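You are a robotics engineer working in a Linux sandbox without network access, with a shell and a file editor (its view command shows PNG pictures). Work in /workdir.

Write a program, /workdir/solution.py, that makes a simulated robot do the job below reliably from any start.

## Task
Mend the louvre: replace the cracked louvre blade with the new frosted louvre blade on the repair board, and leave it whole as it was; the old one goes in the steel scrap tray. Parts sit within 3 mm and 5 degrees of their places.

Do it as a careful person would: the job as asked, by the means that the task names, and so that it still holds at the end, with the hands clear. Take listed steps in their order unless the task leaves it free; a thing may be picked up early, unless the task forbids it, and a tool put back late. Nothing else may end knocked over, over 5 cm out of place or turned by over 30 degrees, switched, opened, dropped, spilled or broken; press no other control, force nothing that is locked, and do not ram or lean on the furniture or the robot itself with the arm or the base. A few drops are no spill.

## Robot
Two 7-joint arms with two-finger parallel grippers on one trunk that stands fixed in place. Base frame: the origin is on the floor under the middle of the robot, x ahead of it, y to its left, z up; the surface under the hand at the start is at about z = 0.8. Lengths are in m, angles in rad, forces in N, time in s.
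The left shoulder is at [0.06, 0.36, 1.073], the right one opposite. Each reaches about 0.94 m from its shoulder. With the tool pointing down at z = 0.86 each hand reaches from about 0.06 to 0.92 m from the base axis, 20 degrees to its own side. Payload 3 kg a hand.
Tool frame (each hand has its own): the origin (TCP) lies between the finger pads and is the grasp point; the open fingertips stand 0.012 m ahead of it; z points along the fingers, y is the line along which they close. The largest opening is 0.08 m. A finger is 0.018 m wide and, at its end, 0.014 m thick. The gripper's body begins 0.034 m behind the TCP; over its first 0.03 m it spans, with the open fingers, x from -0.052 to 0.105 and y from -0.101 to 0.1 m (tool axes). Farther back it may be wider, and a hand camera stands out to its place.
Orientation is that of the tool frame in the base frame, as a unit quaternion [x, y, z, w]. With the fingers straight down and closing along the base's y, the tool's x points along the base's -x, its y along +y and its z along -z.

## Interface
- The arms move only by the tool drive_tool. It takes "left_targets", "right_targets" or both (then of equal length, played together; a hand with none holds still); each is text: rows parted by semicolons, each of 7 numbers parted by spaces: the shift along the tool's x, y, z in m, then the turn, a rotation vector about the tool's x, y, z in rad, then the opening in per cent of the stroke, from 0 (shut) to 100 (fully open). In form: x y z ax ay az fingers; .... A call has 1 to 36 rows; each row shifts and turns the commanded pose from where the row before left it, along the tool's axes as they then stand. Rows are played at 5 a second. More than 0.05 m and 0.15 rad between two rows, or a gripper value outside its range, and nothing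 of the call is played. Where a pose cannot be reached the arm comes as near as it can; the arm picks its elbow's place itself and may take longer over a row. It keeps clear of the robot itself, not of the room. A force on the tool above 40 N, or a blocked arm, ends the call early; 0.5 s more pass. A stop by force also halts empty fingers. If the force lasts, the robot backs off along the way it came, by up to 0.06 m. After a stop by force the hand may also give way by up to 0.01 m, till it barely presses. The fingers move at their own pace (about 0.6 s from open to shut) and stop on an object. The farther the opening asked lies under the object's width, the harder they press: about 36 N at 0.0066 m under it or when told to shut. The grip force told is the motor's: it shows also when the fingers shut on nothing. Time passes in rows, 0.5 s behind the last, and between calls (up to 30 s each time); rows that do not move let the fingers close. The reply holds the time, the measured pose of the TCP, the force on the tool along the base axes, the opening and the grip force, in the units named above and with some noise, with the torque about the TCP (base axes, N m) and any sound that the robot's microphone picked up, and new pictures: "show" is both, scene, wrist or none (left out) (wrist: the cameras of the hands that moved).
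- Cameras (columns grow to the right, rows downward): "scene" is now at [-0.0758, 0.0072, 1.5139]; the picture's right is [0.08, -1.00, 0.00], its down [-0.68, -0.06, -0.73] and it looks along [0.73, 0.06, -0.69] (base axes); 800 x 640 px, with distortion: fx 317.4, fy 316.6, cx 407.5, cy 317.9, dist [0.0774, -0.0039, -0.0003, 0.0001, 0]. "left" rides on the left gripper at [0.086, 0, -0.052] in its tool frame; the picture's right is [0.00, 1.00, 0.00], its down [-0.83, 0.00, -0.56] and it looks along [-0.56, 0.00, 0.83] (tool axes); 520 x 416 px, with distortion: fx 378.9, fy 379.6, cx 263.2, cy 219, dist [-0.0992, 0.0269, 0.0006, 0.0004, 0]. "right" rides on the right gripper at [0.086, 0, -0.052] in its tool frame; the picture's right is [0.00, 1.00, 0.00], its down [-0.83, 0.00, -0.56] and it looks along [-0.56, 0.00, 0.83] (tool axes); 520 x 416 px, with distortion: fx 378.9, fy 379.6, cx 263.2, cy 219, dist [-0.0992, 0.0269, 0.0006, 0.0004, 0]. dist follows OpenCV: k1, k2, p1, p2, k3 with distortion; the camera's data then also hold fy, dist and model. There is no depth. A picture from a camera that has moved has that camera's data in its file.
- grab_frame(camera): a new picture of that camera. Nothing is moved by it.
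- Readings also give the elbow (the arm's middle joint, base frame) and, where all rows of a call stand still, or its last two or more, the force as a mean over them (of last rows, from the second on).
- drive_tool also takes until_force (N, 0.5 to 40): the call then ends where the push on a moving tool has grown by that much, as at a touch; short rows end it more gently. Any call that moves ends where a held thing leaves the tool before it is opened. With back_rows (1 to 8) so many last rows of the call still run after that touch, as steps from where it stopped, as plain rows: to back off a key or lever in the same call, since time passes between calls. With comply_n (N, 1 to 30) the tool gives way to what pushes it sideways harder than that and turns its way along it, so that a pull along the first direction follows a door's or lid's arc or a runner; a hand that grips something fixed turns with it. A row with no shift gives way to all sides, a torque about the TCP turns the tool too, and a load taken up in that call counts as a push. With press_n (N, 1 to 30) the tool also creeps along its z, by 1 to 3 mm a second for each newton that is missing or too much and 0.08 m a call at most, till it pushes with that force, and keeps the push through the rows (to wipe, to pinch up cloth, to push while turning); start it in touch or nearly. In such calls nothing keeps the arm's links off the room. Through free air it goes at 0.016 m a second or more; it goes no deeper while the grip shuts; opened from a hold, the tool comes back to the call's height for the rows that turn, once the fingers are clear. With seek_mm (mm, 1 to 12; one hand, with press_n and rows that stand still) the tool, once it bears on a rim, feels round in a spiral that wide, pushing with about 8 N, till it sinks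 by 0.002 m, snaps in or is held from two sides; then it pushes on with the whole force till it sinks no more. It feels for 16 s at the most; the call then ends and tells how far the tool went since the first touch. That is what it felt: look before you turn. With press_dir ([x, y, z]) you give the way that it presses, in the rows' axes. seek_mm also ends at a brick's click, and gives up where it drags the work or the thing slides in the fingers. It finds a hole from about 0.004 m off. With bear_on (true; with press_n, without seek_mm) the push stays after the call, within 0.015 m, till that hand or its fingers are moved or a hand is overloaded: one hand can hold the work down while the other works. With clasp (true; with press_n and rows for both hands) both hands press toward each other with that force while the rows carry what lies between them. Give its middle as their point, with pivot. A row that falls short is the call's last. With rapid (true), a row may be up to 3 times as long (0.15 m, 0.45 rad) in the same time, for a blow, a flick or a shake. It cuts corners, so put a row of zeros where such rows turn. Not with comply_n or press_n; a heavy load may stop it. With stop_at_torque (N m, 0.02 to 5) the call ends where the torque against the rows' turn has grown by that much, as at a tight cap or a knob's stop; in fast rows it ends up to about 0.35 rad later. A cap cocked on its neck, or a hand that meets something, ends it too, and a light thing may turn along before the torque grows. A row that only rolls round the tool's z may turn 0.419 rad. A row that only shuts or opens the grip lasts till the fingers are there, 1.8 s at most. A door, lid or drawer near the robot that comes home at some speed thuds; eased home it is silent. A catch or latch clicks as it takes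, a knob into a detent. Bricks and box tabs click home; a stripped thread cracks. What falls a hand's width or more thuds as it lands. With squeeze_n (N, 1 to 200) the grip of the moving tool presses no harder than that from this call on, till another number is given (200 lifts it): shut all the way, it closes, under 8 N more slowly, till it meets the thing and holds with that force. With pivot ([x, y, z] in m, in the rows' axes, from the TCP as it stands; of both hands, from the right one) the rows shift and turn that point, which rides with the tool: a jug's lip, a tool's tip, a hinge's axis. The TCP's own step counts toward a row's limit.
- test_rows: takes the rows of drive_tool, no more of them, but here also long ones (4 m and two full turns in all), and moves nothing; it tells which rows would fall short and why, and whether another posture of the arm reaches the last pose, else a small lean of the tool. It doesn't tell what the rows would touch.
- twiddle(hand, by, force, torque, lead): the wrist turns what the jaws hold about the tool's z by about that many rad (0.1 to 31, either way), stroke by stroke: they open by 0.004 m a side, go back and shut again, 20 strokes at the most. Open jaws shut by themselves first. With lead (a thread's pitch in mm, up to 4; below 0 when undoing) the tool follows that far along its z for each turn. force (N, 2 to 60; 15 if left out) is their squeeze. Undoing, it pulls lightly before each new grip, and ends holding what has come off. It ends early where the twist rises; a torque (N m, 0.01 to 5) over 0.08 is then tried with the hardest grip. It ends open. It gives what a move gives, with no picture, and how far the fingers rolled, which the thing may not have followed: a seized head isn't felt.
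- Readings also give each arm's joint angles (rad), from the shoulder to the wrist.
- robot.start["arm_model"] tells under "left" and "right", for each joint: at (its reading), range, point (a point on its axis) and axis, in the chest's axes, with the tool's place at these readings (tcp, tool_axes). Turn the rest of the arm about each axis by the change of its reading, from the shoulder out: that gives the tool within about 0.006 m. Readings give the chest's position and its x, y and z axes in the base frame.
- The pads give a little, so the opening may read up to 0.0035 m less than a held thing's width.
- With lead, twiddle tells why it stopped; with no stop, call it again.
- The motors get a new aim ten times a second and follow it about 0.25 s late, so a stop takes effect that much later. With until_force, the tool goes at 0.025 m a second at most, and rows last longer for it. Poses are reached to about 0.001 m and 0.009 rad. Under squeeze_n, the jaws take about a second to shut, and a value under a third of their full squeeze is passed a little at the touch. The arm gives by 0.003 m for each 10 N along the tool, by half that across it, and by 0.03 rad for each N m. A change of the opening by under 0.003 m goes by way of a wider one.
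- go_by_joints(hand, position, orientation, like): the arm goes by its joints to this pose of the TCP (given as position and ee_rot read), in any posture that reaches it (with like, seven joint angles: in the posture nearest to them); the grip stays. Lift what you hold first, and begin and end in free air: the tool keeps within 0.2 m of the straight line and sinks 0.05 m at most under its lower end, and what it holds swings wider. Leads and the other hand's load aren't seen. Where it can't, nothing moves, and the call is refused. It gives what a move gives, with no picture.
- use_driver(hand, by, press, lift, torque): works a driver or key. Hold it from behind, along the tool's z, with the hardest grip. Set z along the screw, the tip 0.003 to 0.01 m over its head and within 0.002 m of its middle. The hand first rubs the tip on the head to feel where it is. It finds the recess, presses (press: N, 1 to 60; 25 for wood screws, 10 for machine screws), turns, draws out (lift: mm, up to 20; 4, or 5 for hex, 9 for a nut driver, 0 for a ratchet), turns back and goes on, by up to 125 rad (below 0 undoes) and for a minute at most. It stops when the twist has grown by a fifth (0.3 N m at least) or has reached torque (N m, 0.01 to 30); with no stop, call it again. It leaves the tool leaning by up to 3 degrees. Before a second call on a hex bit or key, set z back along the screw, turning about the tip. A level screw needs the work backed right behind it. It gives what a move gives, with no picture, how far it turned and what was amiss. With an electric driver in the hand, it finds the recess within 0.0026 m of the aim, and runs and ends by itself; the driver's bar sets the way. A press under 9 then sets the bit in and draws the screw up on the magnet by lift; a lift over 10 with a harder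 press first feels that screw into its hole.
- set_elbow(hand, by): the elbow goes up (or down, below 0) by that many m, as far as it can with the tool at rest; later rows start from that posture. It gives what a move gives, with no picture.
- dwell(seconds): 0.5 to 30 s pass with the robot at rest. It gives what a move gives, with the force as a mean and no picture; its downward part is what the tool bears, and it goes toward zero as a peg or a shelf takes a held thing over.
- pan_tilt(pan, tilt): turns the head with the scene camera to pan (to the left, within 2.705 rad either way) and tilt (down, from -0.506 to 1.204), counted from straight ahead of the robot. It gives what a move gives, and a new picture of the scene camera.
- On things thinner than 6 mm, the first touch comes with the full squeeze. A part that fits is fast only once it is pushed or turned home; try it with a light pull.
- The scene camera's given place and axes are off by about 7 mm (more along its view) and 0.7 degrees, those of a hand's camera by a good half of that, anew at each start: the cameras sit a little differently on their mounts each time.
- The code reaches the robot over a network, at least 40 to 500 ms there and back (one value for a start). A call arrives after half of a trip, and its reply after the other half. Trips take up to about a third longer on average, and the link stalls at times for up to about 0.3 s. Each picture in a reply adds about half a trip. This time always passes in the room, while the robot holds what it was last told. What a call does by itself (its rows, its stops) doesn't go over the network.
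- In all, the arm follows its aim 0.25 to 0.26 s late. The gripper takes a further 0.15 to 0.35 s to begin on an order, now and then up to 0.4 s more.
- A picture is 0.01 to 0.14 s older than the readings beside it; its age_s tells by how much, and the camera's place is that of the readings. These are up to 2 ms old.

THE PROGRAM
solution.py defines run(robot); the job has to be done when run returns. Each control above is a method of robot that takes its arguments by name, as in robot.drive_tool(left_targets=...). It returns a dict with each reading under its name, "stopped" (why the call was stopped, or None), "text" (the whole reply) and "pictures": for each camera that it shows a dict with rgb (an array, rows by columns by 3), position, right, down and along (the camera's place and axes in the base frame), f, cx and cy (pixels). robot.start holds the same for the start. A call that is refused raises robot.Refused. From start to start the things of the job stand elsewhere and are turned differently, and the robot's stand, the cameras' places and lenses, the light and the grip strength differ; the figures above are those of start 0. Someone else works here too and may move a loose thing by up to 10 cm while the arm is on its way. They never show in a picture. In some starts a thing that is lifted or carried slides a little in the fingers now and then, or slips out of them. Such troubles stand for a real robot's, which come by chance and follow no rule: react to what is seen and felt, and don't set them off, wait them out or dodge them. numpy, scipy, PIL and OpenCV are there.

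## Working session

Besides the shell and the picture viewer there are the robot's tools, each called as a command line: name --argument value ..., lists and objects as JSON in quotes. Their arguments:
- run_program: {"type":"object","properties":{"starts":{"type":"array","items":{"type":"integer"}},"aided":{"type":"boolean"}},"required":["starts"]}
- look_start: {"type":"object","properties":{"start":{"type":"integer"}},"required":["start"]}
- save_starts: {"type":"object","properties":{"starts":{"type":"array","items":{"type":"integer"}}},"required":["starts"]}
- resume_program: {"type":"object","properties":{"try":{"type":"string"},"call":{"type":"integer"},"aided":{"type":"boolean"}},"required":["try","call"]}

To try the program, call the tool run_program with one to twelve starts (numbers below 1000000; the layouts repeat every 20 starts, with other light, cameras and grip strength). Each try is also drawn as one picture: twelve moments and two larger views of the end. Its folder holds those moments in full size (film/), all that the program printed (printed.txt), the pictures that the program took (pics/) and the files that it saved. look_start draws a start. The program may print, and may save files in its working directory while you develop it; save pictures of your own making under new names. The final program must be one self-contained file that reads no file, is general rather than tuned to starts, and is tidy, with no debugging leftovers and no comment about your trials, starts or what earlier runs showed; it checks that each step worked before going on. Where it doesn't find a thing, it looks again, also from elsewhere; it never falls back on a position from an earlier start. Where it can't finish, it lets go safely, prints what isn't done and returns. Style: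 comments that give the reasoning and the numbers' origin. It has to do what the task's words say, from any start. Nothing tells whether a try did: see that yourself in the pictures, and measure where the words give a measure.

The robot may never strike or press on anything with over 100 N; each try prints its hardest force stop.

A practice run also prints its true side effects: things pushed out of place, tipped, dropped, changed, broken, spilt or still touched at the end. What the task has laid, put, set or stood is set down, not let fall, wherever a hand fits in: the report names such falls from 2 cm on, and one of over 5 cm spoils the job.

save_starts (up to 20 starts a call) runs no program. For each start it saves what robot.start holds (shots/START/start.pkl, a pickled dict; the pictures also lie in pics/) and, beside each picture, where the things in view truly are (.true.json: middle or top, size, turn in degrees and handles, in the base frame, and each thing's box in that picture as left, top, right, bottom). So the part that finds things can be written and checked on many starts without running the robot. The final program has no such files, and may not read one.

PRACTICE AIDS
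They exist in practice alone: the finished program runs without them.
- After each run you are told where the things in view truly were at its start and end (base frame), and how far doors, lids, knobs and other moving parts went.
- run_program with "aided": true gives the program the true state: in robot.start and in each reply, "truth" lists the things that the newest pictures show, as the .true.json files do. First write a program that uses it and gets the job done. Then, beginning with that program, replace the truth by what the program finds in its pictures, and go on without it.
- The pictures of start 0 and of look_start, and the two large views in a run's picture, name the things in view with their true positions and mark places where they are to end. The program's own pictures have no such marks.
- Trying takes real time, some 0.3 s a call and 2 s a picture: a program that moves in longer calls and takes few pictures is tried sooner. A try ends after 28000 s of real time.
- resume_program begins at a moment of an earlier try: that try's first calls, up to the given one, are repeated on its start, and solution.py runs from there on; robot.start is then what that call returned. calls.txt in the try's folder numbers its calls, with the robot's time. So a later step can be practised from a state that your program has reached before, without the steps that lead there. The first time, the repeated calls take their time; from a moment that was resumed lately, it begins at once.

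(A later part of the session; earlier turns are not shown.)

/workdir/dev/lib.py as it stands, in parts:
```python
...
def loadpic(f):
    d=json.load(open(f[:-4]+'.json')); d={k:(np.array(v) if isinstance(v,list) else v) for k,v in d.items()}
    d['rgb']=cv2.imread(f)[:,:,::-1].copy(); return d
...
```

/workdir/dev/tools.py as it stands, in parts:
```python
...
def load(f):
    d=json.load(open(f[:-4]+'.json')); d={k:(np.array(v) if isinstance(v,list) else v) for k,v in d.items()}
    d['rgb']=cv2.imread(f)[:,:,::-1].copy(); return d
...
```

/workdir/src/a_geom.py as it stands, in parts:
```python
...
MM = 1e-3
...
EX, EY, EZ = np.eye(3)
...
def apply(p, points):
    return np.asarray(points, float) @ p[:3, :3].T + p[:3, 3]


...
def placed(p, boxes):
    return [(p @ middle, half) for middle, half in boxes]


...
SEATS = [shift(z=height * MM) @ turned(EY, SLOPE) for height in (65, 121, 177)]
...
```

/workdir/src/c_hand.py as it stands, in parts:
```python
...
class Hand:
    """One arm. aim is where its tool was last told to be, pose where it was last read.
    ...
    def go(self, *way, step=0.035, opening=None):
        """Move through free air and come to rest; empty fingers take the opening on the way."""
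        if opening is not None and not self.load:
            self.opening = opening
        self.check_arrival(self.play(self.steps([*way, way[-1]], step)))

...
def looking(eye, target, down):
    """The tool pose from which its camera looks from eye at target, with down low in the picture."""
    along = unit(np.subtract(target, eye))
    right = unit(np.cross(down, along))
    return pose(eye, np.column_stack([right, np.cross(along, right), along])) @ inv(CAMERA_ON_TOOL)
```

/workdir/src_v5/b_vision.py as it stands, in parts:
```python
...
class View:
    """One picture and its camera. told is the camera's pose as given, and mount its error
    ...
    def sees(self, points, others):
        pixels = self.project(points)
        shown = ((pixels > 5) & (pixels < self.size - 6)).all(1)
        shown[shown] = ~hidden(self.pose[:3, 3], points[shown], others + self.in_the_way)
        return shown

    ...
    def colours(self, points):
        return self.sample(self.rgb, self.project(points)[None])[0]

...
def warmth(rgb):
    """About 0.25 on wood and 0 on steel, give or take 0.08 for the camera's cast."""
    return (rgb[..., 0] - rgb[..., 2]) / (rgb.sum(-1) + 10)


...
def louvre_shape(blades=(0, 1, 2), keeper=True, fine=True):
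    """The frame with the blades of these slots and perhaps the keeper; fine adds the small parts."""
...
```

```bash
cd /workdir && cat > dev/t_leaf.py <<'E'

def run(robot):
    R = Hand(robot, 'right')
    R.go(looking((0.55, -0.06, 1.10), (0.787, -0.062, 0.93), EZ * 1.0 + 0 * EX) if 0 else looking((0.53, -0.04, 1.12), (0.787, -0.062, 0.93), EZ))
    p = robot.grab_frame(camera='right')['pictures']['right']['rgb']
    cv2.imwrite('leaf.png', cv2.resize(np.ascontiguousarray(p[::-1, ::-1, ::-1]), None, fx=2, fy=2, interpolation=cv2.INTER_CUBIC))
E
cat src/a_geom.py src/c_hand.py dev/t_leaf.py > solution.py
python3 - <<'E'
import pickle
for s in (122,132):
    log,_=pickle.load(open(f'/workdir/runs/025_start{s}/log.pkl','rb')); last=None; out=[]
    for n,r in enumerate(log):
        for t in r.get('truth') or []:
            if 'keeper' in t['name'] and r['pictures'] and t['centre'][2]<0.975 and t['centre']!=last: out.append((n,t['centre'][2])); last=t['centre']
    print(s,out)
E
```

```text
122 [(0, 0.956), (107, 0.974), (114, 0.956), (120, 0.956), (145, 0.956), (239, 0.956), (245, 0.956)]
132 [(0, 0.956), (39, 0.956), (223, 0.974), (230, 0.956)]
```

run_program --starts '[134]' --aided true

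```text
start 134: the program ran to its end; ended at 3 s after 2 calls; force stops 0; side effects: none; picture: runs/026_start134/film.png
truly, at the start (base frame, m): louvre frame middle [0.49, 0.032, 0.933], turned -65.0 degrees; frosted louvre blade middle [0.49, 0.032, 0.874], turned -65.0 degrees; frosted louvre blade middle [0.483, 0.223, 0.857], turned 2.0 degrees; frosted louvre blade middle [0.49, 0.032, 0.986], turned -65.0 degrees; red keeper bar middle [0.496, -0.034, 0.956], turned -65.0 degrees; cracked louvre blade middle [0.49, 0.032, 0.93], turned -65.0 degrees; steel scrap tray top [0.495, -0.197, 0.813], turned -88.0 degrees; top square of the stack middle [0.725, 0.265, 0.973], turned -89.0 degrees; stacked glass square middle [0.727, 0.265, 0.968], turned -90.0 degrees; stacked glass square middle [0.724, 0.267, 0.963], turned -90.0 degrees; stacked glass square middle [0.724, 0.266, 0.958], turned -90.0 degrees; stacked glass square middle [0.724, 0.264, 0.953], turned -89.0 degrees; stacked glass square middle [0.724, 0.265, 0.948], turned -89.0 degrees; stacked glass square middle [0.724, 0.265, 0.943], turned -89.0 degrees; leaflet middle [0.787, -0.062, 0.933], turned -102.0 degrees; stacked glass square middle [0.722, 0.265, 0.938], turned -89.0 degrees
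truly, at the end (base frame, m): louvre frame middle [0.49, 0.032, 0.933], turned -65.0 degrees; frosted louvre blade middle [0.49, 0.032, 0.874], turned -65.0 degrees; frosted louvre blade middle [0.483, 0.223, 0.857], turned 2.0 degrees; frosted louvre blade middle [0.49, 0.032, 0.986], turned -65.0 degrees; red keeper bar middle [0.496, -0.034, 0.956], turned -65.0 degrees; cracked louvre blade middle [0.49, 0.032, 0.93], turned -65.0 degrees; steel scrap tray top [0.495, -0.197, 0.813], turned -88.0 degrees; leaflet middle [0.787, -0.062, 0.933], turned -102.0 degrees; top square of the stack middle [0.725, 0.265, 0.973], turned -89.0 degrees; stacked glass square middle [0.727, 0.265, 0.968], turned -90.0 degrees; stacked glass square middle [0.724, 0.267, 0.963], turned -90.0 degrees; repair board middle [0.489, 0.008, 0.819], turned -88.0 degrees; stacked glass square middle [0.724, 0.266, 0.958], turned -90.0 degrees; stacked glass square middle [0.724, 0.264, 0.953], turned -89.0 degrees; stacked glass square middle [0.724, 0.265, 0.948], turned -89.0 degrees; steel scrap tray middle [0.495, -0.197, 0.826], turned -88.0 degrees
```

View /workdir/runs/026_start134/leaf.png

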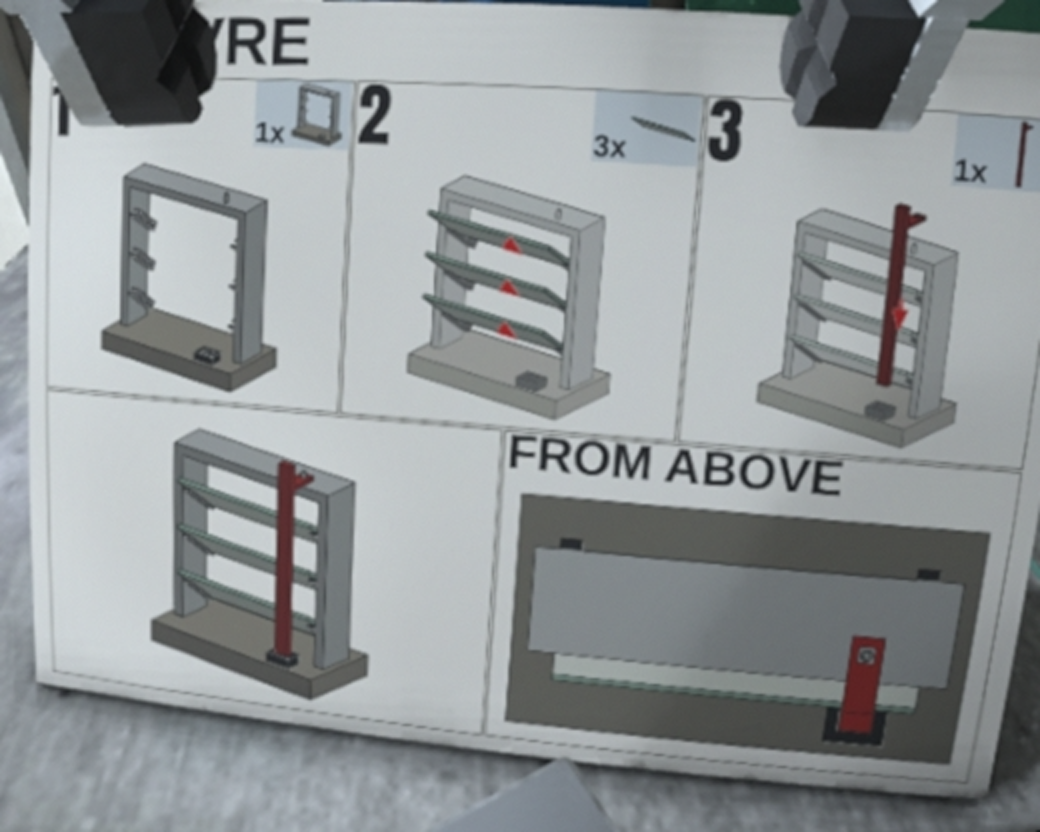

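```bash
cd /workdir/dev && cat lib.py | head -40; cat > marks.py <<'E'
from lib import *
face = np.stack(np.meshgrid(np.arange(-36, 37), np.arange(-76, 77, 2), [3]), -1).reshape(-1, 3) * MM
for run in sorted(glob.glob('/workdir/runs/0[12]*_start*')):
    try: log,fits=pickle.load(open(run+'/log.pkl','rb'))
    except Exception: continue
    F=[f for f in fits if len(f[0])==4]
    if not F or len(F[0][0][0])<5: continue
    F=F[0]; fs=sorted(glob.glob(run+'/pics/*.png')); lou=F[1][0][3]; shape=placed(lou,louvre_shape()); out=[]
    V=[View(v[1],loadpic(fs[v[0]+2]),v[4],v[2],v[3]) for v in F[0]]
    for use in (V[::2],V[1::2]):
        m=[]
        for seat in SEATS:
            p=apply(lou@seat,face); c=np.vstack([v.colours(p)[v.sees(p,shape)] for v in use]); m.append(np.mean(warmth(c))+np.std(warmth(c)) if len(c) else np.nan)
        out.append((np.array(m)*1e3).round(0))
    print(run[14:],*out, 'lead %.0f gap %.0f'%(out[0][1]-max(out[0][[0,2]]),abs(out[0][0]-out[0][2])))
E
OMP_NUM_THREADS=1 python3 marks.py 2>&1 | tail -42
```

```text
import sys,json,glob,pickle,time
import numpy as np, cv2
np.set_printoptions(suppress=True,precision=2,linewidth=200)
exec(''.join(open(f).read() for f in sorted(glob.glob('/workdir/src/[a-y]_*.py'))))
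def loadpic(f):
    d=json.load(open(f[:-4]+'.json')); d={k:(np.array(v) if isinstance(v,list) else v) for k,v in d.items()}
    d['rgb']=cv2.imread(f)[:,:,::-1].copy(); return d
def truth(i):
    t=json.load(open(f'/workdir/shots/{i%20}/pics/000_scene.true.json'))['things']
    g=lambda n:[x for x in t if x['name']==n]
    fr=g('louvre frame')[0]; nb=[b for b in g('frosted louvre blade') if b['tilt']>80][0]; tr=g('steel scrap tray')[0]
    P=lambda c,y: pose((c[0],c[1],BOARD_Z),(0,0,y*DEG))
    return P(fr['centre'],fr['yaw']+90),P(nb['centre'],nb['yaw']),P(tr['top'],tr['yaw']+90)
def xyy(p): return np.array([p[0,3]*1e3,p[1,3]*1e3,heading(p)/DEG])
def overlay(v,shapes,s=2):
    im=cv2.resize((255*(np.clip(v.rgb[:,:,::-1],0,255)/255.)**0.8).astype(np.uint8),None,fx=s,fy=s,interpolation=cv2.INTER_CUBIC)
    cols=[(255,0,255),(0,255,0),(255,255,0),(0,255,255)]
    for k,sh in enumerate(shapes):
        for x,y in v.outline(sh,[b for o in shapes if o is not sh for b in o],0.0015)[1]: im[int((y+.5)*s),int((x+.5)*s)]=cols[k%4]
    return im
def runpics(run):
    d='/workdir/runs/%03d_start%s'%(int(run.split('/')[0]),run.split('/')[1])
    fs=sorted(glob.glob(d+'/pics/*.png'))[2:]
    return d,fs,pickle.load(open(d+'/log.pkl','rb'))
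def told(p): return pose(p['position'],Rotation.from_matrix(np.column_stack([p['right'],p['down'],p['along']])).as_matrix())
def tool(r,s): return pose(r[s+'_position'],Rotation.from_quat(r[s+'_ee_rot']).as_matrix())
def states(log):
    """picture number -> merged readings"""
    r={}; out={}; n=0
    for k,r1 in enumerate(log):
        r={**r,**r1}
        if k==0: out[0]=r; continue
        for s in r1['pictures']: n+=1; out[n]=r
    return out
def runview(fs,log,n,mount=None,way=None):
    cam=fs[n].split('_')[-1][:-4]; p=loadpic(fs[n]); r=states(log)[n]
    v=View(cam,p,told(p) if cam=='scene' else tool(r,cam)@CAMERA_ON_TOOL,np.zeros(6) if mount is None else mount)
    v.in_the_way=list(way) if way is not None else placed(tool(r,cam),hand_shape(r[cam+'_finger_gap'])[:4]) if cam!='scene' else []
    return v
def six(p): return np.r_[p[:3,3]*1e3,rotvec(p)*1e3].round(1)
014_start30 [19. 74. 17.] [ 14. 122.  nan] lead 55 gap 2
014_start40 [10. 57.  6.] [  4. 153.  nan] lead 47 gap 4
014_start41 [-19.  21. -17.] [-8. 70. nan] lead 38 gap 2
014_start42 [23. 77. 17.] [19. 73. nan] lead 54 gap 6
014_start43 [-1. 52. -4.] [ -3. 137.  nan] lead 53 gap 3
014_start44 [ 2. 55.  2.] [ -2. 128.  nan] lead 53 gap 0
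014_start45 [-5. 48. -5.] [ -3. 110.  nan] lead 53 gap 0
014_start46 [ 6. 54.  4.] [ 0. 59. nan] lead 48 gap 2
014_start47 [13. 52. 19.] [ 8. 86. nan] lead 33 gap 6
014_start48 [-1. 35.  6.] [  4. 106.  nan] lead 29 gap 7
014_start49 [38. 96. 31.] [ 27. 135.  nan] lead 58 gap 7
014_start51 [47. 87. 48.] [44. 76. nan] lead 39 gap 1
015_start37 [-12.  18.  -3.] [-17.  64.  nan] lead 21 gap 9
015_start47 [13. 52. 19.] [ 8. 87. nan] lead 33 gap 6
015_start54 [28. 80. 24.] [21. 85. nan] lead 52 gap 4
015_start55 [-4. 50. -3.] [-2. 64. nan] lead 53 gap 1
015_start57 [-5. 39.  0.] [-4. 68. nan] lead 39 gap 5
015_start62 [24. 78. 23.] [20. 96. nan] lead 54 gap 1
017_start47 [13. 50. 18.] [ 8. 88. nan] lead 32 gap 5
017_start52 [17. 72. 19.] [ 15. 168.  nan] lead 53 gap 2
017_start54 [27. 80. 25.] [22. 84. nan] lead 53 gap 2
017_start55 [-4. 51. -3.] [-2. 67. nan] lead 54 gap 1
017_start56 [20. 69. 20.] [ 16. 147.  nan] lead 49 gap 0
017_start57 [-5. 38.  0.] [-4. 67. nan] lead 38 gap 5
017_start59 [-9. 37. -1.] [ 1. 83. nan] lead 38 gap 8
017_start61 [10. 74. 22.] [  5. 126.  nan] lead 52 gap 12
020_start40 [ 8. 59.  6.] [  8. 120.  nan] lead 51 gap 2
020_start47 [12. 50. 17.] [ 20. 110.  nan] lead 33 gap 5
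020_start50 [ 5. 58.  3.] [21. 80. nan] lead 53 gap 2
020_start54 [28. 83. 23.] [ 27. 106.  nan] lead 55 gap 5
023_start40 [ 9. 57.  6.] [  6. 118.  nan] lead 48 gap 3
024_start127 [11. 58.  6.] [  7. 121.  nan] lead 47 gap 5
024_start130 [-2. 40. -3.] [ 8. 81. nan] lead 42 gap 1
024_start134 [-20.  26.  -9.] [-17.  44.  nan] lead 35 gap 11
024_start135 [-13.  34.  -3.] [ 4. 83. nan] lead 37 gap 10
024_start137 [17. 73. 11.] [ 15. 120.  nan] lead 56 gap 6
024_start40 [ 9. 59.  6.] [ 10. 117.  nan] lead 50 gap 3
025_start122 [14. 62. 17.] [ 16. 123.  nan] lead 45 gap 3
025_start126 [-3. 40.  2.] [ -1. 110.  nan] lead 38 gap 5
025_start128 [18. 69. 19.] [ 19. 133.  nan] lead 50 gap 1
025_start132 [19. 70. 15.] [ 16. 116.  nan] lead 51 gap 4
025_start139 [-6. 41. -3.] [ 4. 79. nan] lead 44 gap 3
```

```bash
cd /workdir && ls && ls dev src && wc -l src/*.py && cat dev/build.sh && cat src/a_geom.py
```

```text
__pycache__
dev
pics
runs
shots
solution.py
src
src_v1
src_v2
src_v3
src_v4
src_v5
start0
v
dev:
arm.py
ba.pkl
ba.py
base.py
build.sh
clearcache.pkl
clr.py
debug.py
dry.py
dry_patch.py
e1.py
e2.py
e3.py
e4.py
emu.py
errs.py
fit0.py
inject.py
kin.py
lib.py
marks.py
mont.py
moves.pkl
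obs.py
obs2.py
off_centre.py
probe.py
probe_meta.pkl
probe_show.py
rackcache.pkl
rec.py
show.py
slides.py
summ.py
t1.py
t10.py
t11.py
t12.py
t13.py
t14.py
t15.py
t16.py
t17.py
t18.py
t19.py
t2.py
t20.py
t21.py
t22.py
t23.py
t24.py
t25.py
t26.py
t27.py
t28.py
t29.py
t3.py
t30.py
t31.py
t32.py
t33.py
t4.py
t5.py
t6.py
t7.py
t8.py
t9.py
t_leaf.py
t_rep.py
tools.py
x2.json
x3.json

src:
a_geom.py
b_vision.py
c_hand.py
d_job.py
z_run.py
  199 src/a_geom.py
  351 src/b_vision.py
  154 src/c_hand.py
  540 src/d_job.py
   21 src/z_run.py
 1265 total
#!/bin/bash
cd /workdir; if [ "$1" = final ]; then cat src/[a-z]_*.py > solution.py; else cat src/[a-z]_*.py dev/debug.py > solution.py; fi; python3 -m py_compile solution.py && wc -l solution.py
from contextlib import suppress

import cv2
import numpy as np
from scipy.optimize import least_squares
from scipy.spatial.transform import Rotation

MM = 1e-3
DEG = np.pi / 180
EX, EY, EZ = np.eye(3)


class Failed(Exception):
    """A step that could not be done; the text says which."""


class Slipped(Failed):
    """A part has left the fingers."""


# ---------------------------------------------------------------- poses (4 x 4 matrices)

def pose(position=(0, 0, 0), turn=(0, 0, 0)):
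    """A pose from a position and a rotation vector or matrix."""
    out = np.eye(4)
    turn = np.asarray(turn, float)
    out[:3, :3] = turn if turn.ndim == 2 else Rotation.from_rotvec(turn).as_matrix()
    out[:3, 3] = position
    return out


def shift(x=0.0, y=0.0, z=0.0):
    return pose((x, y, z))


def turned(axis, angle):
    return pose(turn=np.asarray(axis) * angle)


def tool_axes(along, closing):
    """A tool orientation from the fingers' direction and their closing line."""
    return pose(turn=np.column_stack([np.cross(closing, along), closing, along]))


def inv(p):
    return pose(-p[:3, :3].T @ p[:3, 3], p[:3, :3].T)


def apply(p, points):
    return np.asarray(points, float) @ p[:3, :3].T + p[:3, 3]


def rotvec(p):
    return Rotation.from_matrix(p[:3, :3]).as_rotvec()


def heading(p):
    return np.arctan2(p[1, 0], p[0, 0])


def difference(a, b):
    """Distance and angle between two poses."""
    d = inv(a) @ b
    return np.linalg.norm(d[:3, 3]), np.linalg.norm(rotvec(d))


def between(a, b, share):
    """The pose that share of the way from a to b: straight line, even turn."""
    turn = a @ pose(turn=share * rotvec(inv(a) @ b))
    return pose(a[:3, 3] + share * (b[:3, 3] - a[:3, 3]), turn[:3, :3])


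def levelled(p, height):
    """p at this height, and turned a little so that its most upright axis is quite upright."""
    axis = p[:3, np.abs(p[2, :3]).argmax()]
    return pose((*p[:2, 3], height), (pose(turn=np.cross(axis, EZ) / axis[2]) @ p)[:3, :3])


def unit(v):
    return v / np.linalg.norm(v, axis=-1, keepdims=True)


# ---------------------------------------------------------------- shapes (lists of boxes)

def box(x, y, z, frame=np.eye(4)):
    """A box from its three spans in mm, as (pose of its middle, half sizes)."""
    spans = np.array([x, y, z], float) * MM
    return frame @ pose(spans.mean(1)), np.abs(spans[:, 1] - spans[:, 0]) / 2


def placed(p, boxes):
    return [(p @ middle, half) for middle, half in boxes]


def edge_points(boxes, spacing):
    """Points along all edges of the boxes, and the normals of the two faces that meet at each."""
    points, faces = [], []
    for middle, half in boxes:
        for axis in range(3):
            count, across = int(round(2 * half[axis] / spacing)), [(axis + 1) % 3, (axis + 2) % 3]
            for signs in ((1, 1), (1, -1), (-1, 1), (-1, -1)) if count else ():
                local = np.empty((count, 3))
                local[:, axis] = (np.arange(count) + 0.5) * 2 / count - 1
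                local[:, across] = signs
                points.append(apply(middle, local * half))
                faces.append(np.tile((middle[:3, across] * signs).T, (count, 1, 1)))
    return np.vstack(points), *np.vstack(faces).swapaxes(0, 1)


def hidden(eye, points, boxes):
    """Which points have a box between them and the eye. The boxes are shrunk by 0.3 mm so
    that an edge is not hidden by the box it belongs to."""
    out = np.zeros(len(points), bool)
    for middle, half in boxes:
        start = (eye - middle[:3, 3]) @ middle[:3, :3]
        ray = (points - eye) @ middle[:3, :3] + 1e-12
        half = np.maximum(half - 0.3 * MM, 1e-6)
        a, b = (-half - start) / ray, (half - start) / ray
        enter, leave = np.minimum(a, b).max(1), np.maximum(a, b).min(1)
        out |= (enter < leave) & (enter < 1) & (leave > 0)
    return out


def clearance(some, others):
    """Least distance between two shapes, below zero where they overlap. Two boxes come
    nearest at an edge of one of them, so points on the edges are enough."""
    least = np.inf
    for first, second in ((some, others), (others, some)):
        points = edge_points(first, 4 * MM)[0]
        for middle, half in second:
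            over = np.abs(apply(inv(middle), points)) - half
            distance = np.linalg.norm(np.maximum(over, 0), axis=1) + np.minimum(over.max(1), 0)
            least = min(least, distance.min())
    return least


# The parts' sizes were measured from close pictures taken from many sides. Things that stand
# on the repair board have their origin on it, with x away from the robot and y to its left.
BOARD_Z = 0.8094
ROUNDING = 1.1 * MM

# A blade: x across its width (the way it slides in), y along its length, z its normal.
BLADE = [box((-40, 40), (-90, 90), (-2.45, 2.45))]
BLADE_HALF_WIDTH = 0.040
SLOPE = 35 * DEG
SEATS = [shift(z=height * MM) @ turned(EY, SLOPE) for height in (65, 121, 177)]

# The keeper bar: origin in the middle of its foot, x toward the tab that hooks over the pin.
KEEPER = [box((-5, 5), (-7.9, 7.9), (0, 241)), box((5, 45.5), (-8, 8), (210.6, 215.9))]
KEEPER_SEAT = shift(-41.3 * MM, -62.1 * MM, 26 * MM)
SOCKET_DEPTH = 0.0114

FRAME = [box((-59.8, 60.2), (-111.7, 111.7), (0, 25.3)),
         box((-20, 34.2), (91.4, 103.3), (25.3, 224.7)),
         box((-20, 34.2), (-91.4, -103.3), (25.3, 224.7)),
         box((-19.8, 34.2), (-103.3, 103.3), (224.7, 236.8)),
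         box((-12, 12), (-15, 15), (-0.7, 11.4), KEEPER_SEAT)]
SOCKET_MOUTH = [box((-6.3, 6.3), (-9.3, 9.3), (11.3, 11.7), KEEPER_SEAT)]
# Each slot is a pair of rails on either jamb, 6.3 mm apart; the lower rail reaches 8 mm
# farther out than the upper one.
RAILS = [box(reach, (side * 80.7, side * 91.2), height, seat)
         for seat in SEATS for side in (1, -1)
         for reach, height in (((-20, 43.5), (-5.7, -2.5)), ((-12.3, 43.2), (3.8, 6.8)))]

# The rack holds the new blade on edge in a slot that is open at both ends.
RACK = [box((-74.5, 74.5), (side * 3.4, side * 26), (0, 28)) for side in (1, -1)]
RACK_BLOCK = [box((-112, -78), (-83, -43), (0, 30))]
RACK_SEAT = shift(z=48 * MM) @ tool_axes(EY, -EX)
RACK_DEPTH = 0.020

# The tray: half its outer length and width, and its height; its walls are 3 mm thick.
TRAY_SIZE = (0.1125, 0.0575, 0.035)
TRAY_FLOOR = 0.004
TRAY = ([box((-112.5, 112.5), (side * 54.5, side * 57.5), (0, 35)) for side in (1, -1)]
        + [box((side * 109.5, side * 112.5), (-57.5, 57.5), (0, 35)) for side in (1, -1)])
TRAY_HALF_WIDTH = 0.0545

FINGERTIP = 0.012
STROKE = 0.080
CAMERA_ON_TOOL = pose((0.086, 0, -0.052), [[0, -0.8273, -0.5618], [1, 0, 0], [0, -0.5618, 0.8273]])
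DOWN = tool_axes(-EZ, EY)


def hand_shape(gap):
    """Fingers, body, side box, camera and wrist in the tool frame."""
    half = gap / 2 / MM
    fingers = [box((-10, 10), (side * half, side * (half + thick)), span)
               for side in (1, -1) for thick, span in ((15, (-7, 12)), (27, (-34, -7)))]
    return fingers + [box((-21, 21), (-102, 102), (-105, -34)),
                      box((-53, -21), (-30, 30), (-85, -44)),
                      box((21, 105), (-15, 15), (-100, -58)),
                      box((-46, 46), (-46, 46), (-260, -95)),
                      box((20, 85), (20, 85), (-150, -105))]


def forearm_shape(tool):
    """The lower end of the left forearm over a tool that points down, camera toward the robot. The
    wrist joint is 88 mm to the side and 210 mm up, and its housing juts out 130 mm to the right."""
    return [box((-150, 38), (-130, 0), (-54, 54), pose(apply(tool, (0.088, 0, -0.21))))]
```

```bash
cd /workdir && cat src/b_vision.py
```

```text
# ---------------------------------------------------------------- seeing

class View:
    """One picture and its camera. told is the camera's pose as given, and mount its error
    there: a shift and a turn in the camera's axes."""

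    def __init__(self, camera, picture, told, mount=np.zeros(6), in_the_way=()):
        self.camera, self.told, self.mount = camera, told, mount
        self.in_the_way = list(in_the_way)
        self.rgb = cv2.GaussianBlur(picture["rgb"].astype(np.float32), (0, 0), 0.6)
        self.size = np.array(self.rgb.shape[1::-1])
        self.focal = np.array([picture["f"], picture.get("fy", picture["f"])])
        self.centre = np.array([picture["cx"], picture["cy"]])
        self.lens = picture.get("dist", np.zeros(5))

    @property
    def pose(self):
        return self.told @ pose(self.mount[:3], self.mount[3:])

    def project(self, points):
        """Pixels of points (OpenCV's lens model); far outside for what the lens can't see."""
        local = apply(inv(self.pose), points)
        depth = np.maximum(local[..., 2], 1e-3)
        x, y = local[..., 0] / depth, local[..., 1] / depth
        k1, k2, p1, p2, k3 = self.lens
        r = x * x + y * y
        radial = 1 + r * (k1 + r * (k2 + r * k3))
        bent = np.stack([x * radial + 2 * p1 * x * y + p2 * (r + 2 * x * x),
                         y * radial + p1 * (r + 2 * y * y) + 2 * p2 * x * y], -1)
        return np.where((r > 3)[..., None], -1000.0, bent * self.focal + self.centre)

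    def sees(self, points, others):
        pixels = self.project(points)
        shown = ((pixels > 5) & (pixels < self.size - 6)).all(1)
        shown[shown] = ~hidden(self.pose[:3, 3], points[shown], others + self.in_the_way)
        return shown

    def outline(self, boxes, others, spacing):
        """The edge points of boxes that show here, their pixels and the normals there."""
        points, a, b = edge_points(boxes, spacing)
        shown = self.sees(points, boxes + others)
        points, a, b = points[shown], a[shown], b[shown]
        directions = np.cross(a, b)
        # A rounded edge shows where the ray grazes it or, seen from the front, half way round.
        grazed = unit(np.cross(directions, points - self.pose[:3, 3]))
        on_a, on_b = (np.sum(grazed * face, 1, keepdims=True) for face in (a, b))
        points = points + ROUNDING * (np.where(on_a * on_b > 0, grazed * np.sign(on_a), unit(a + b)) - a - b)
        pixels = self.project(points)
        along = unit(self.project(points + directions * 0.1 * MM) - pixels + 1e-9)
        return points, pixels, along[:, ::-1] * (-1, 1)

    def sample(self, image, pixels):
        """The image's values at pixels, an array of rows by columns by 2."""
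        return cv2.remap(image, pixels.astype(np.float32), None, cv2.INTER_LINEAR)

    def colours(self, points):
        return self.sample(self.rgb, self.project(points)[None])[0]

    def edge_offsets(self, pixels, normals, reach):
        """How far along each normal the picture's nearest clear edge lies, and its contrast
        in grey levels per pixel (0 where there is none within reach)."""
        steps = np.arange(-reach - 1, reach + 1.01, 0.5)
        line = pixels[:, None] + normals[:, None] * steps[:, None]
        sideways = (normals[:, ::-1] * (-1, 1))[:, None]
        # Averaging along the edge keeps grain and texture from counting as edges.
        profile = np.mean([cv2.remap(self.rgb, (line + k * sideways).astype(np.float32), None,
                                     cv2.INTER_CUBIC, borderMode=cv2.BORDER_REPLICATE)
                           for k in (-2, -1, 0, 1, 2)], 0)
        slope = np.linalg.norm(profile[:, 2:] - profile[:, :-2], axis=2)
        before, here, after, steps = slope[:, :-2], slope[:, 1:-1], slope[:, 2:], steps[2:-2]
        merit = ((here > before) & (here >= after) & (here > 6)) * np.sqrt(here) \
            * np.exp(-0.5 * (steps / (0.6 * reach)) ** 2)
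        best = np.arange(len(pixels)), merit.argmax(1)
        a, b, c = before[best], here[best], after[best]
        offsets = steps[best[1]] + 0.25 * (a - c) / np.minimum(a - 2 * b + c, -1e-6)
        # Blur spreads the bright side into the dark one, by 0.74 pixel between black and white.
        ahead, behind = (profile[best[0], np.clip(best[1] + k, 0, len(steps) + 3)].mean(1) for k in (5, -1))
        return offsets + 0.74 * (ahead - behind) / (ahead + behind + 20), b * (merit[best] > 0)

    def edge_maps(self, blur):
        """For eight directions, how much each pixel looks like an edge with that normal."""
        dx = cv2.Sobel(self.rgb, cv2.CV_32F, 1, 0) / 4
        dy = cv2.Sobel(self.rgb, cv2.CV_32F, 0, 1) / 4
        slopes = [np.linalg.norm(dx * np.cos(a) + dy * np.sin(a), axis=2).astype(np.float32)
                  for a in np.arange(8) * np.pi / 8]
        maps = []
        for k in range(8):
            excess = np.maximum(slopes[k] - 2 * slopes[(k + 4) % 8], 0)
            maps.append(cv2.GaussianBlur(excess / (excess + 15), (0, 0), blur))
        return np.array(maps)

    def support(self, boxes, others=()):
        """The share of a shape's outline that has an edge within a pixel of it. It is the
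        geometric mean over two crossing directions, so that long sides alone can't earn it."""
        points, pixels, normals = self.outline(boxes, list(others), 3 * MM)
        if len(points) < 10:
            return 0.0
        offsets, contrast = self.edge_offsets(pixels, normals, 2)
        met = normals[(np.abs(offsets) < 1) & (contrast > 10)]
        return float(np.sqrt(max(0, np.linalg.det(met.T @ met)) / (np.linalg.det(normals.T @ normals) + 1e-9)))


def head_view(reply):
    picture = reply["pictures"]["scene"]
    axes = np.column_stack([picture["right"], picture["down"], picture["along"]])
    return View("scene", picture, pose(picture["position"], Rotation.from_matrix(axes).as_matrix()))


def redness(rgb):
    """0.2 to 0.45 on the keeper under any cast; 0 on grey, wood and orange, where green exceeds blue."""
    r, g, b = np.moveaxis(rgb, -1, 0)
    return np.maximum(r - g - np.abs(g - b), 0) / (r + g + b + 10)


def warmth(rgb):
    """About 0.25 on wood and 0 on steel, give or take 0.08 for the camera's cast."""
    return (rgb[..., 0] - rgb[..., 2]) / (rgb.sum(-1) + 10)


def search(view, boxes, guess, reach, swing, others=(), keep=4):
    """Try a shape on a grid of poses: slid by up to reach along the axes of guess, and turned by
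    up to swing about its z. Returns the few poses where its outline lies best on the picture's
    edges. The grid is 2 pixels fine, or coarser with blurred edges and a second pass."""
    middle = apply(guess, np.mean([m[:3, 3] for m, _ in boxes], 0))
    pixel = np.linalg.norm(middle - view.pose[:3, 3]) / view.focal[0]
    step = 2 * pixel
    while np.prod(2 * np.round(np.divide(reach, step)) + 1) > 2500:
        step *= 1.1
    maps = view.edge_maps(0.6 * step / pixel)
    ticks = [np.arange(-round(r / step), round(r / step) + 1) * step for r in reach]
    slides = np.stack(np.meshgrid(*ticks), -1).reshape(-1, 3)
    # A turn of step / 0.1 m moves the ends of these parts by about one step.
    angles = np.linspace(-swing, swing, 2 * round(swing * 0.1 / step) + 3)
    scores = []
    for angle in angles:
        shape = placed(guess @ turned(EZ, angle), boxes)
        points, a, b = edge_points(shape, 12 * MM)
        shown = ~hidden(view.pose[:3, 3], points, shape + list(others) + view.in_the_way)
        points, directions = points[shown], np.cross(a, b)[shown]
        along = view.project(points + directions * MM) - view.project(points)
        bins = np.round(np.arctan2(along[:, 0], -along[:, 1]) * 8 / np.pi).astype(int) % 8
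        pixels = np.round(view.project(points + (slides @ guess[:3, :3].T)[:, None])).astype(int)
        inside = ((pixels >= 0) & (pixels < view.size)).all(-1)
        pixels[~inside] = 0
        scores.append((maps[bins, pixels[..., 1], pixels[..., 0]] * inside).sum(1) / max(1, len(points)))
    scores, found = np.array(scores), []
    for _ in range(keep):
        turn, slide = np.unravel_index(scores.argmax(), scores.shape)
        best = guess @ pose(slides[slide], angles[turn] * EZ)
        if step > 3 * pixel:
            best = search(view, boxes, best, np.minimum(reach, 1.5 * step), 15 * step, others, 1)[0]
        found.append(best)
        scores[max(0, turn - 2):turn + 3, np.abs(slides - slides[slide]).max(1) < 2.5 * step] = -1
    return found


class Target:
    """A shape to be fitted: where it is thought to be, and how far (one standard deviation,
    shifts then turns, in its own axes) it may be from there."""

    def __init__(self, boxes, guess, spread):
        self.boxes, self.guess, self.spread = boxes, guess, np.array(spread, float)
        self.pose = guess

    @property
    def shape(self):
        return placed(self.pose, self.boxes)


# A hand camera is said to sit about 4 mm and 0.4 degrees off its given place.
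HAND_MOUNT = np.repeat([4 * MM, 0.4 * DEG], 3)
# What stands on the board is level and at the board's height; only x, y and heading are open.
STANDING = (20 * MM, 20 * MM, 0.2 * MM, 0.001, 0.001, 0.2)
# Neighbouring points of an edge share their error, so each counts as less than its 0.3 pixel.
PIXEL_SPREAD = 1.5


def fit(views, targets, mounts, reaches=(4, 3, 2, 1.5, 1.5), others=()):
    """Move the targets, and the cameras on their mounts, until the outlines lie on the edges in
    all views (robust Gauss-Newton, seeking edges ever nearer). mounts gives each camera's error
    as (mean, covariance); returns the same after these views."""
    cameras = sorted({view.camera for view in views})
    blocks = [slice(6 * k, 6 * k + 6) for k in range(len(cameras) + len(targets))]
    of_camera, of_target = dict(zip(cameras, blocks)), blocks[len(cameras):]
    prior = np.zeros((6 * len(blocks),) * 2)
    for camera, block in of_camera.items():
        prior[block, block] = np.linalg.inv(mounts[camera][1])
    state = np.zeros(len(prior))
    for target, block in zip(targets, of_target):
        prior[block, block] = np.diag(target.spread ** -2.0)
        away = inv(target.guess) @ target.pose
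        state[block] = np.r_[away[:3, 3], rotvec(away)]
    information = prior

    def take_state():
        for view in views:
            view.mount = mounts[view.camera][0] + state[of_camera[view.camera]]
        for target, block in zip(targets, of_target):
            target.pose = target.guess @ pose(state[block][:3], state[block][3:])

    take_state()
    outlines = []
    for target, block in zip(targets, of_target):
        rest = [b for t in targets if t is not target for b in t.shape] + list(others)
        for view in views:
            points, _, normals = view.outline(target.shape, rest, 3 * MM)
            if len(points):
                outlines.append((view, target, block, apply(inv(target.pose), points), normals))
    if not outlines:
        return mounts
    for reach in reaches:
        rows, misses, weights = [], [], []
        for view, target, block, local, normals in outlines:
            points = apply(target.pose, local)
            pixels = view.project(points)
            offsets, contrast = view.edge_offsets(pixels, normals, reach)
            # How many pixels the outline moves along its normal for a shift of the point.
            pull = np.column_stack([((view.project(points + 1e-5 * e) - pixels) * normals).sum(1)
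                                    for e in np.eye(3)]) / 1e-5
            row = np.zeros((len(points), len(state)))
            for where, body, sign in ((block, target.pose, 1), (of_camera[view.camera], view.pose, -1)):
                twist = np.cross(points - body[:3, 3], pull)
                row[:, where] = sign * np.hstack([pull @ body[:3, :3], twist @ body[:3, :3]])
            rows.append(row)
            misses.append(offsets)
            weights.append(np.minimum(contrast / 25, 1) ** 2 / PIXEL_SPREAD ** 2)
        rows, misses, weights = np.vstack(rows), np.concatenate(misses), np.concatenate(weights)
        step = np.zeros(len(state))
        for _ in range(8):
            trust = weights / (1 + ((misses - rows @ step) / (0.3 * reach)) ** 2)
            information = prior + (rows.T * trust) @ rows
            step = np.linalg.solve(information, (rows.T * trust) @ misses - prior @ state)
        state = state + step
        take_state()
    covariance = np.linalg.inv(information)
    return {**mounts, **{camera: (mounts[camera][0] + state[block], covariance[block, block])
                         for camera, block in of_camera.items()}}


def find(view, target, mounts, reach, swing, others=()):
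    """Fit a target from where it is and from the best places of a search round there, since a fit
    only finds edges a few pixels away. It is left where most of its outline is borne out;
    returns that share."""
    tries = []
    for start in [target.pose, *search(view, target.boxes, target.pose, reach, swing, others)]:
        trial = Target(target.boxes, start, target.spread)
        fit([view], [trial], mounts, others=others)
        tries.append((view.support(trial.shape, others), trial.pose))
    # Another place has to be clearly better than the one where the thing was thought to be.
    support, target.pose = max(tries, key=lambda t: t[0] + 0.05 * (t is tries[0]))
    return support


def hand_eye(views, places):
    """The louvre's pose and both hand cameras' errors on their mounts that best explain where
    each view by itself puts the louvre (places)."""
    corners = np.array([(0, y, z) for y in (-0.1, 0.1) for z in (0, 0.24)] + [(-0.06, 0, 0.1)])

    def unpack(x):
        return pose((x[0], x[1], BOARD_Z), x[2] * EZ), {"left": x[3:9], "right": x[9:]}

    def misses(x):
        louvre, errors = unpack(x)
        out = [x[3:] / np.tile(HAND_MOUNT, 2)]
        for view, place in zip(views, places):
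            error = errors[view.camera]
            expected = apply(inv(view.told @ pose(error[:3], error[3:])) @ louvre, corners)
            out.append((expected - apply(inv(view.pose) @ place, corners)).ravel() / (0.5 * MM))
        return np.concatenate(out)

    return unpack(least_squares(misses, np.r_[places[0][:2, 3], heading(places[0]), np.zeros(12)]).x)


def mount_prior(offset, angle):
    return np.zeros(6), np.diag([offset ** 2] * 3 + [angle ** 2] * 3)


def louvre_shape(blades=(0, 1, 2), keeper=True, fine=True):
    """The frame with the blades of these slots and perhaps the keeper; fine adds the small parts."""
    shape = FRAME + [b for k in blades for b in placed(SEATS[k], BLADE)]
    if keeper:
        shape = shape + placed(KEEPER_SEAT, KEEPER)
    if fine:
        shape = shape + RAILS + ([] if keeper else SOCKET_MOUTH)
    return shape


def spot_louvre(view):
    """The whole louvre's rough pose, or None. The keeper is the only tall red bar, so the socket is
    where an upright line is much redder than those beside it; the edges then give the heading."""
    xs, ys = np.arange(0.15, 0.85, 4 * MM), np.arange(-0.5, 0.5, 3 * MM)
    feet = np.stack(np.meshgrid(xs, ys, BOARD_Z + KEEPER_SEAT[2, 3]), -1).reshape(-1, 1, 3)
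    bars = view.project(feet + np.outer(np.linspace(SOCKET_DEPTH, 0.24, 20), EZ))
    red = redness(view.rgb)
    ridge = np.clip(red - np.maximum(np.roll(red, 8, 1), np.roll(red, -8, 1)), 0, 0.15) / 0.15
    scores = np.concatenate([view.sample(ridge, part).mean(1) for part in np.array_split(bars, 4)])
    if scores.max() < 0.4:
        return None
    foot = feet[scores > 0.95 * scores.max(), 0].mean(0)
    shape = placed(inv(KEEPER_SEAT), louvre_shape(fine=False))
    return search(view, shape, pose(foot), (0.03, 0.02, 0), 50 * DEG, keep=1)[0] @ inv(KEEPER_SEAT)


def spot_tray(view, guess, others):
    """The tray's pose near guess, or None. Its glinting steel gives poor edges, but it is grey with
    wood round it. So the picture's warmth is laid out on the plane of the rim, and the rim is put
    where the band just outside it is warmest against the inside."""
    cell, half_length, half_width, height = 1.5 * MM, *TRAY_SIZE
    ticks = np.arange(-170, 171) * cell
    offsets = np.stack(np.meshgrid(ticks, ticks, [height], indexing="ij"), -1)[:, :, 0]
    grid = offsets + guess[:3, 3]
    shown = view.sees(grid.reshape(-1, 3), others).reshape(grid.shape[:2]).astype(np.float32)
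    warm = view.sample(warmth(view.rgb), view.project(grid))
    warm = (warm - np.percentile(warm[shown > 0], 30)) * shown
    best = (0.04, None)
    for angle in np.arange(-30, 30.1) * DEG:
        local = np.abs(apply(turned(EZ, -angle), offsets[70:-70, 70:-70]))
        beyond = np.maximum(local[..., 0] - half_length, local[..., 1] - half_width)
        band = np.abs(beyond) < 6 * MM
        outside, inside = band & (beyond > 0), (beyond <= 0) * (1 + 8 * band)
        weights = (outside / outside.sum() - inside / inside.sum()).astype(np.float32)
        scores = cv2.filter2D(warm, -1, weights, borderType=cv2.BORDER_CONSTANT)[70:-70, 70:-70]
        if scores.max() > best[0]:
            x, y, _ = grid[70:-70, 70:-70].reshape(-1, 3)[scores.argmax()]
            best = scores.max(), pose((x, y, BOARD_Z), angle * EZ)
    return best[1]


def cracked_slot(views, louvre):
    """The slot of the cracked blade. Its yellowed face, cracks and tag all make it differ from
    the other two, which are evenly white: it is the one whose colours are warmest and most uneven."""
    face = np.stack(np.meshgrid(np.arange(-36, 37), np.arange(-76, 77, 2), [3]), -1).reshape(-1, 3) * MM
    shape, marks = placed(louvre, louvre_shape()), []
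    for seat in SEATS:
        points = apply(louvre @ seat, face)
        colours = np.vstack([view.colours(points)[view.sees(points, shape)] for view in views])
        marks.append(np.mean(warmth(colours)) + np.std(warmth(colours)))
    return int(np.argmax(marks))


def fit_part(own, across, louvre, part, mounts, others, seek):
    """Fit the louvre and one part to a view from each hand. With seek the part is in the fingers
    of the first, part.guess is the pads' frame, and it is first sought wherever it may have slid
    between them. Returns how well the part is borne out in the second view."""
    if seek:
        find(across, part, mounts, (0.02, 0.035, 0), 15 * DEG, louvre.shape + others)
        part.guess = part.guess @ levelled(inv(part.guess) @ part.pose, 0)
    fit([own, across], [louvre, part], mounts, others=others)
    return across.support(part.shape, louvre.shape + others)
```

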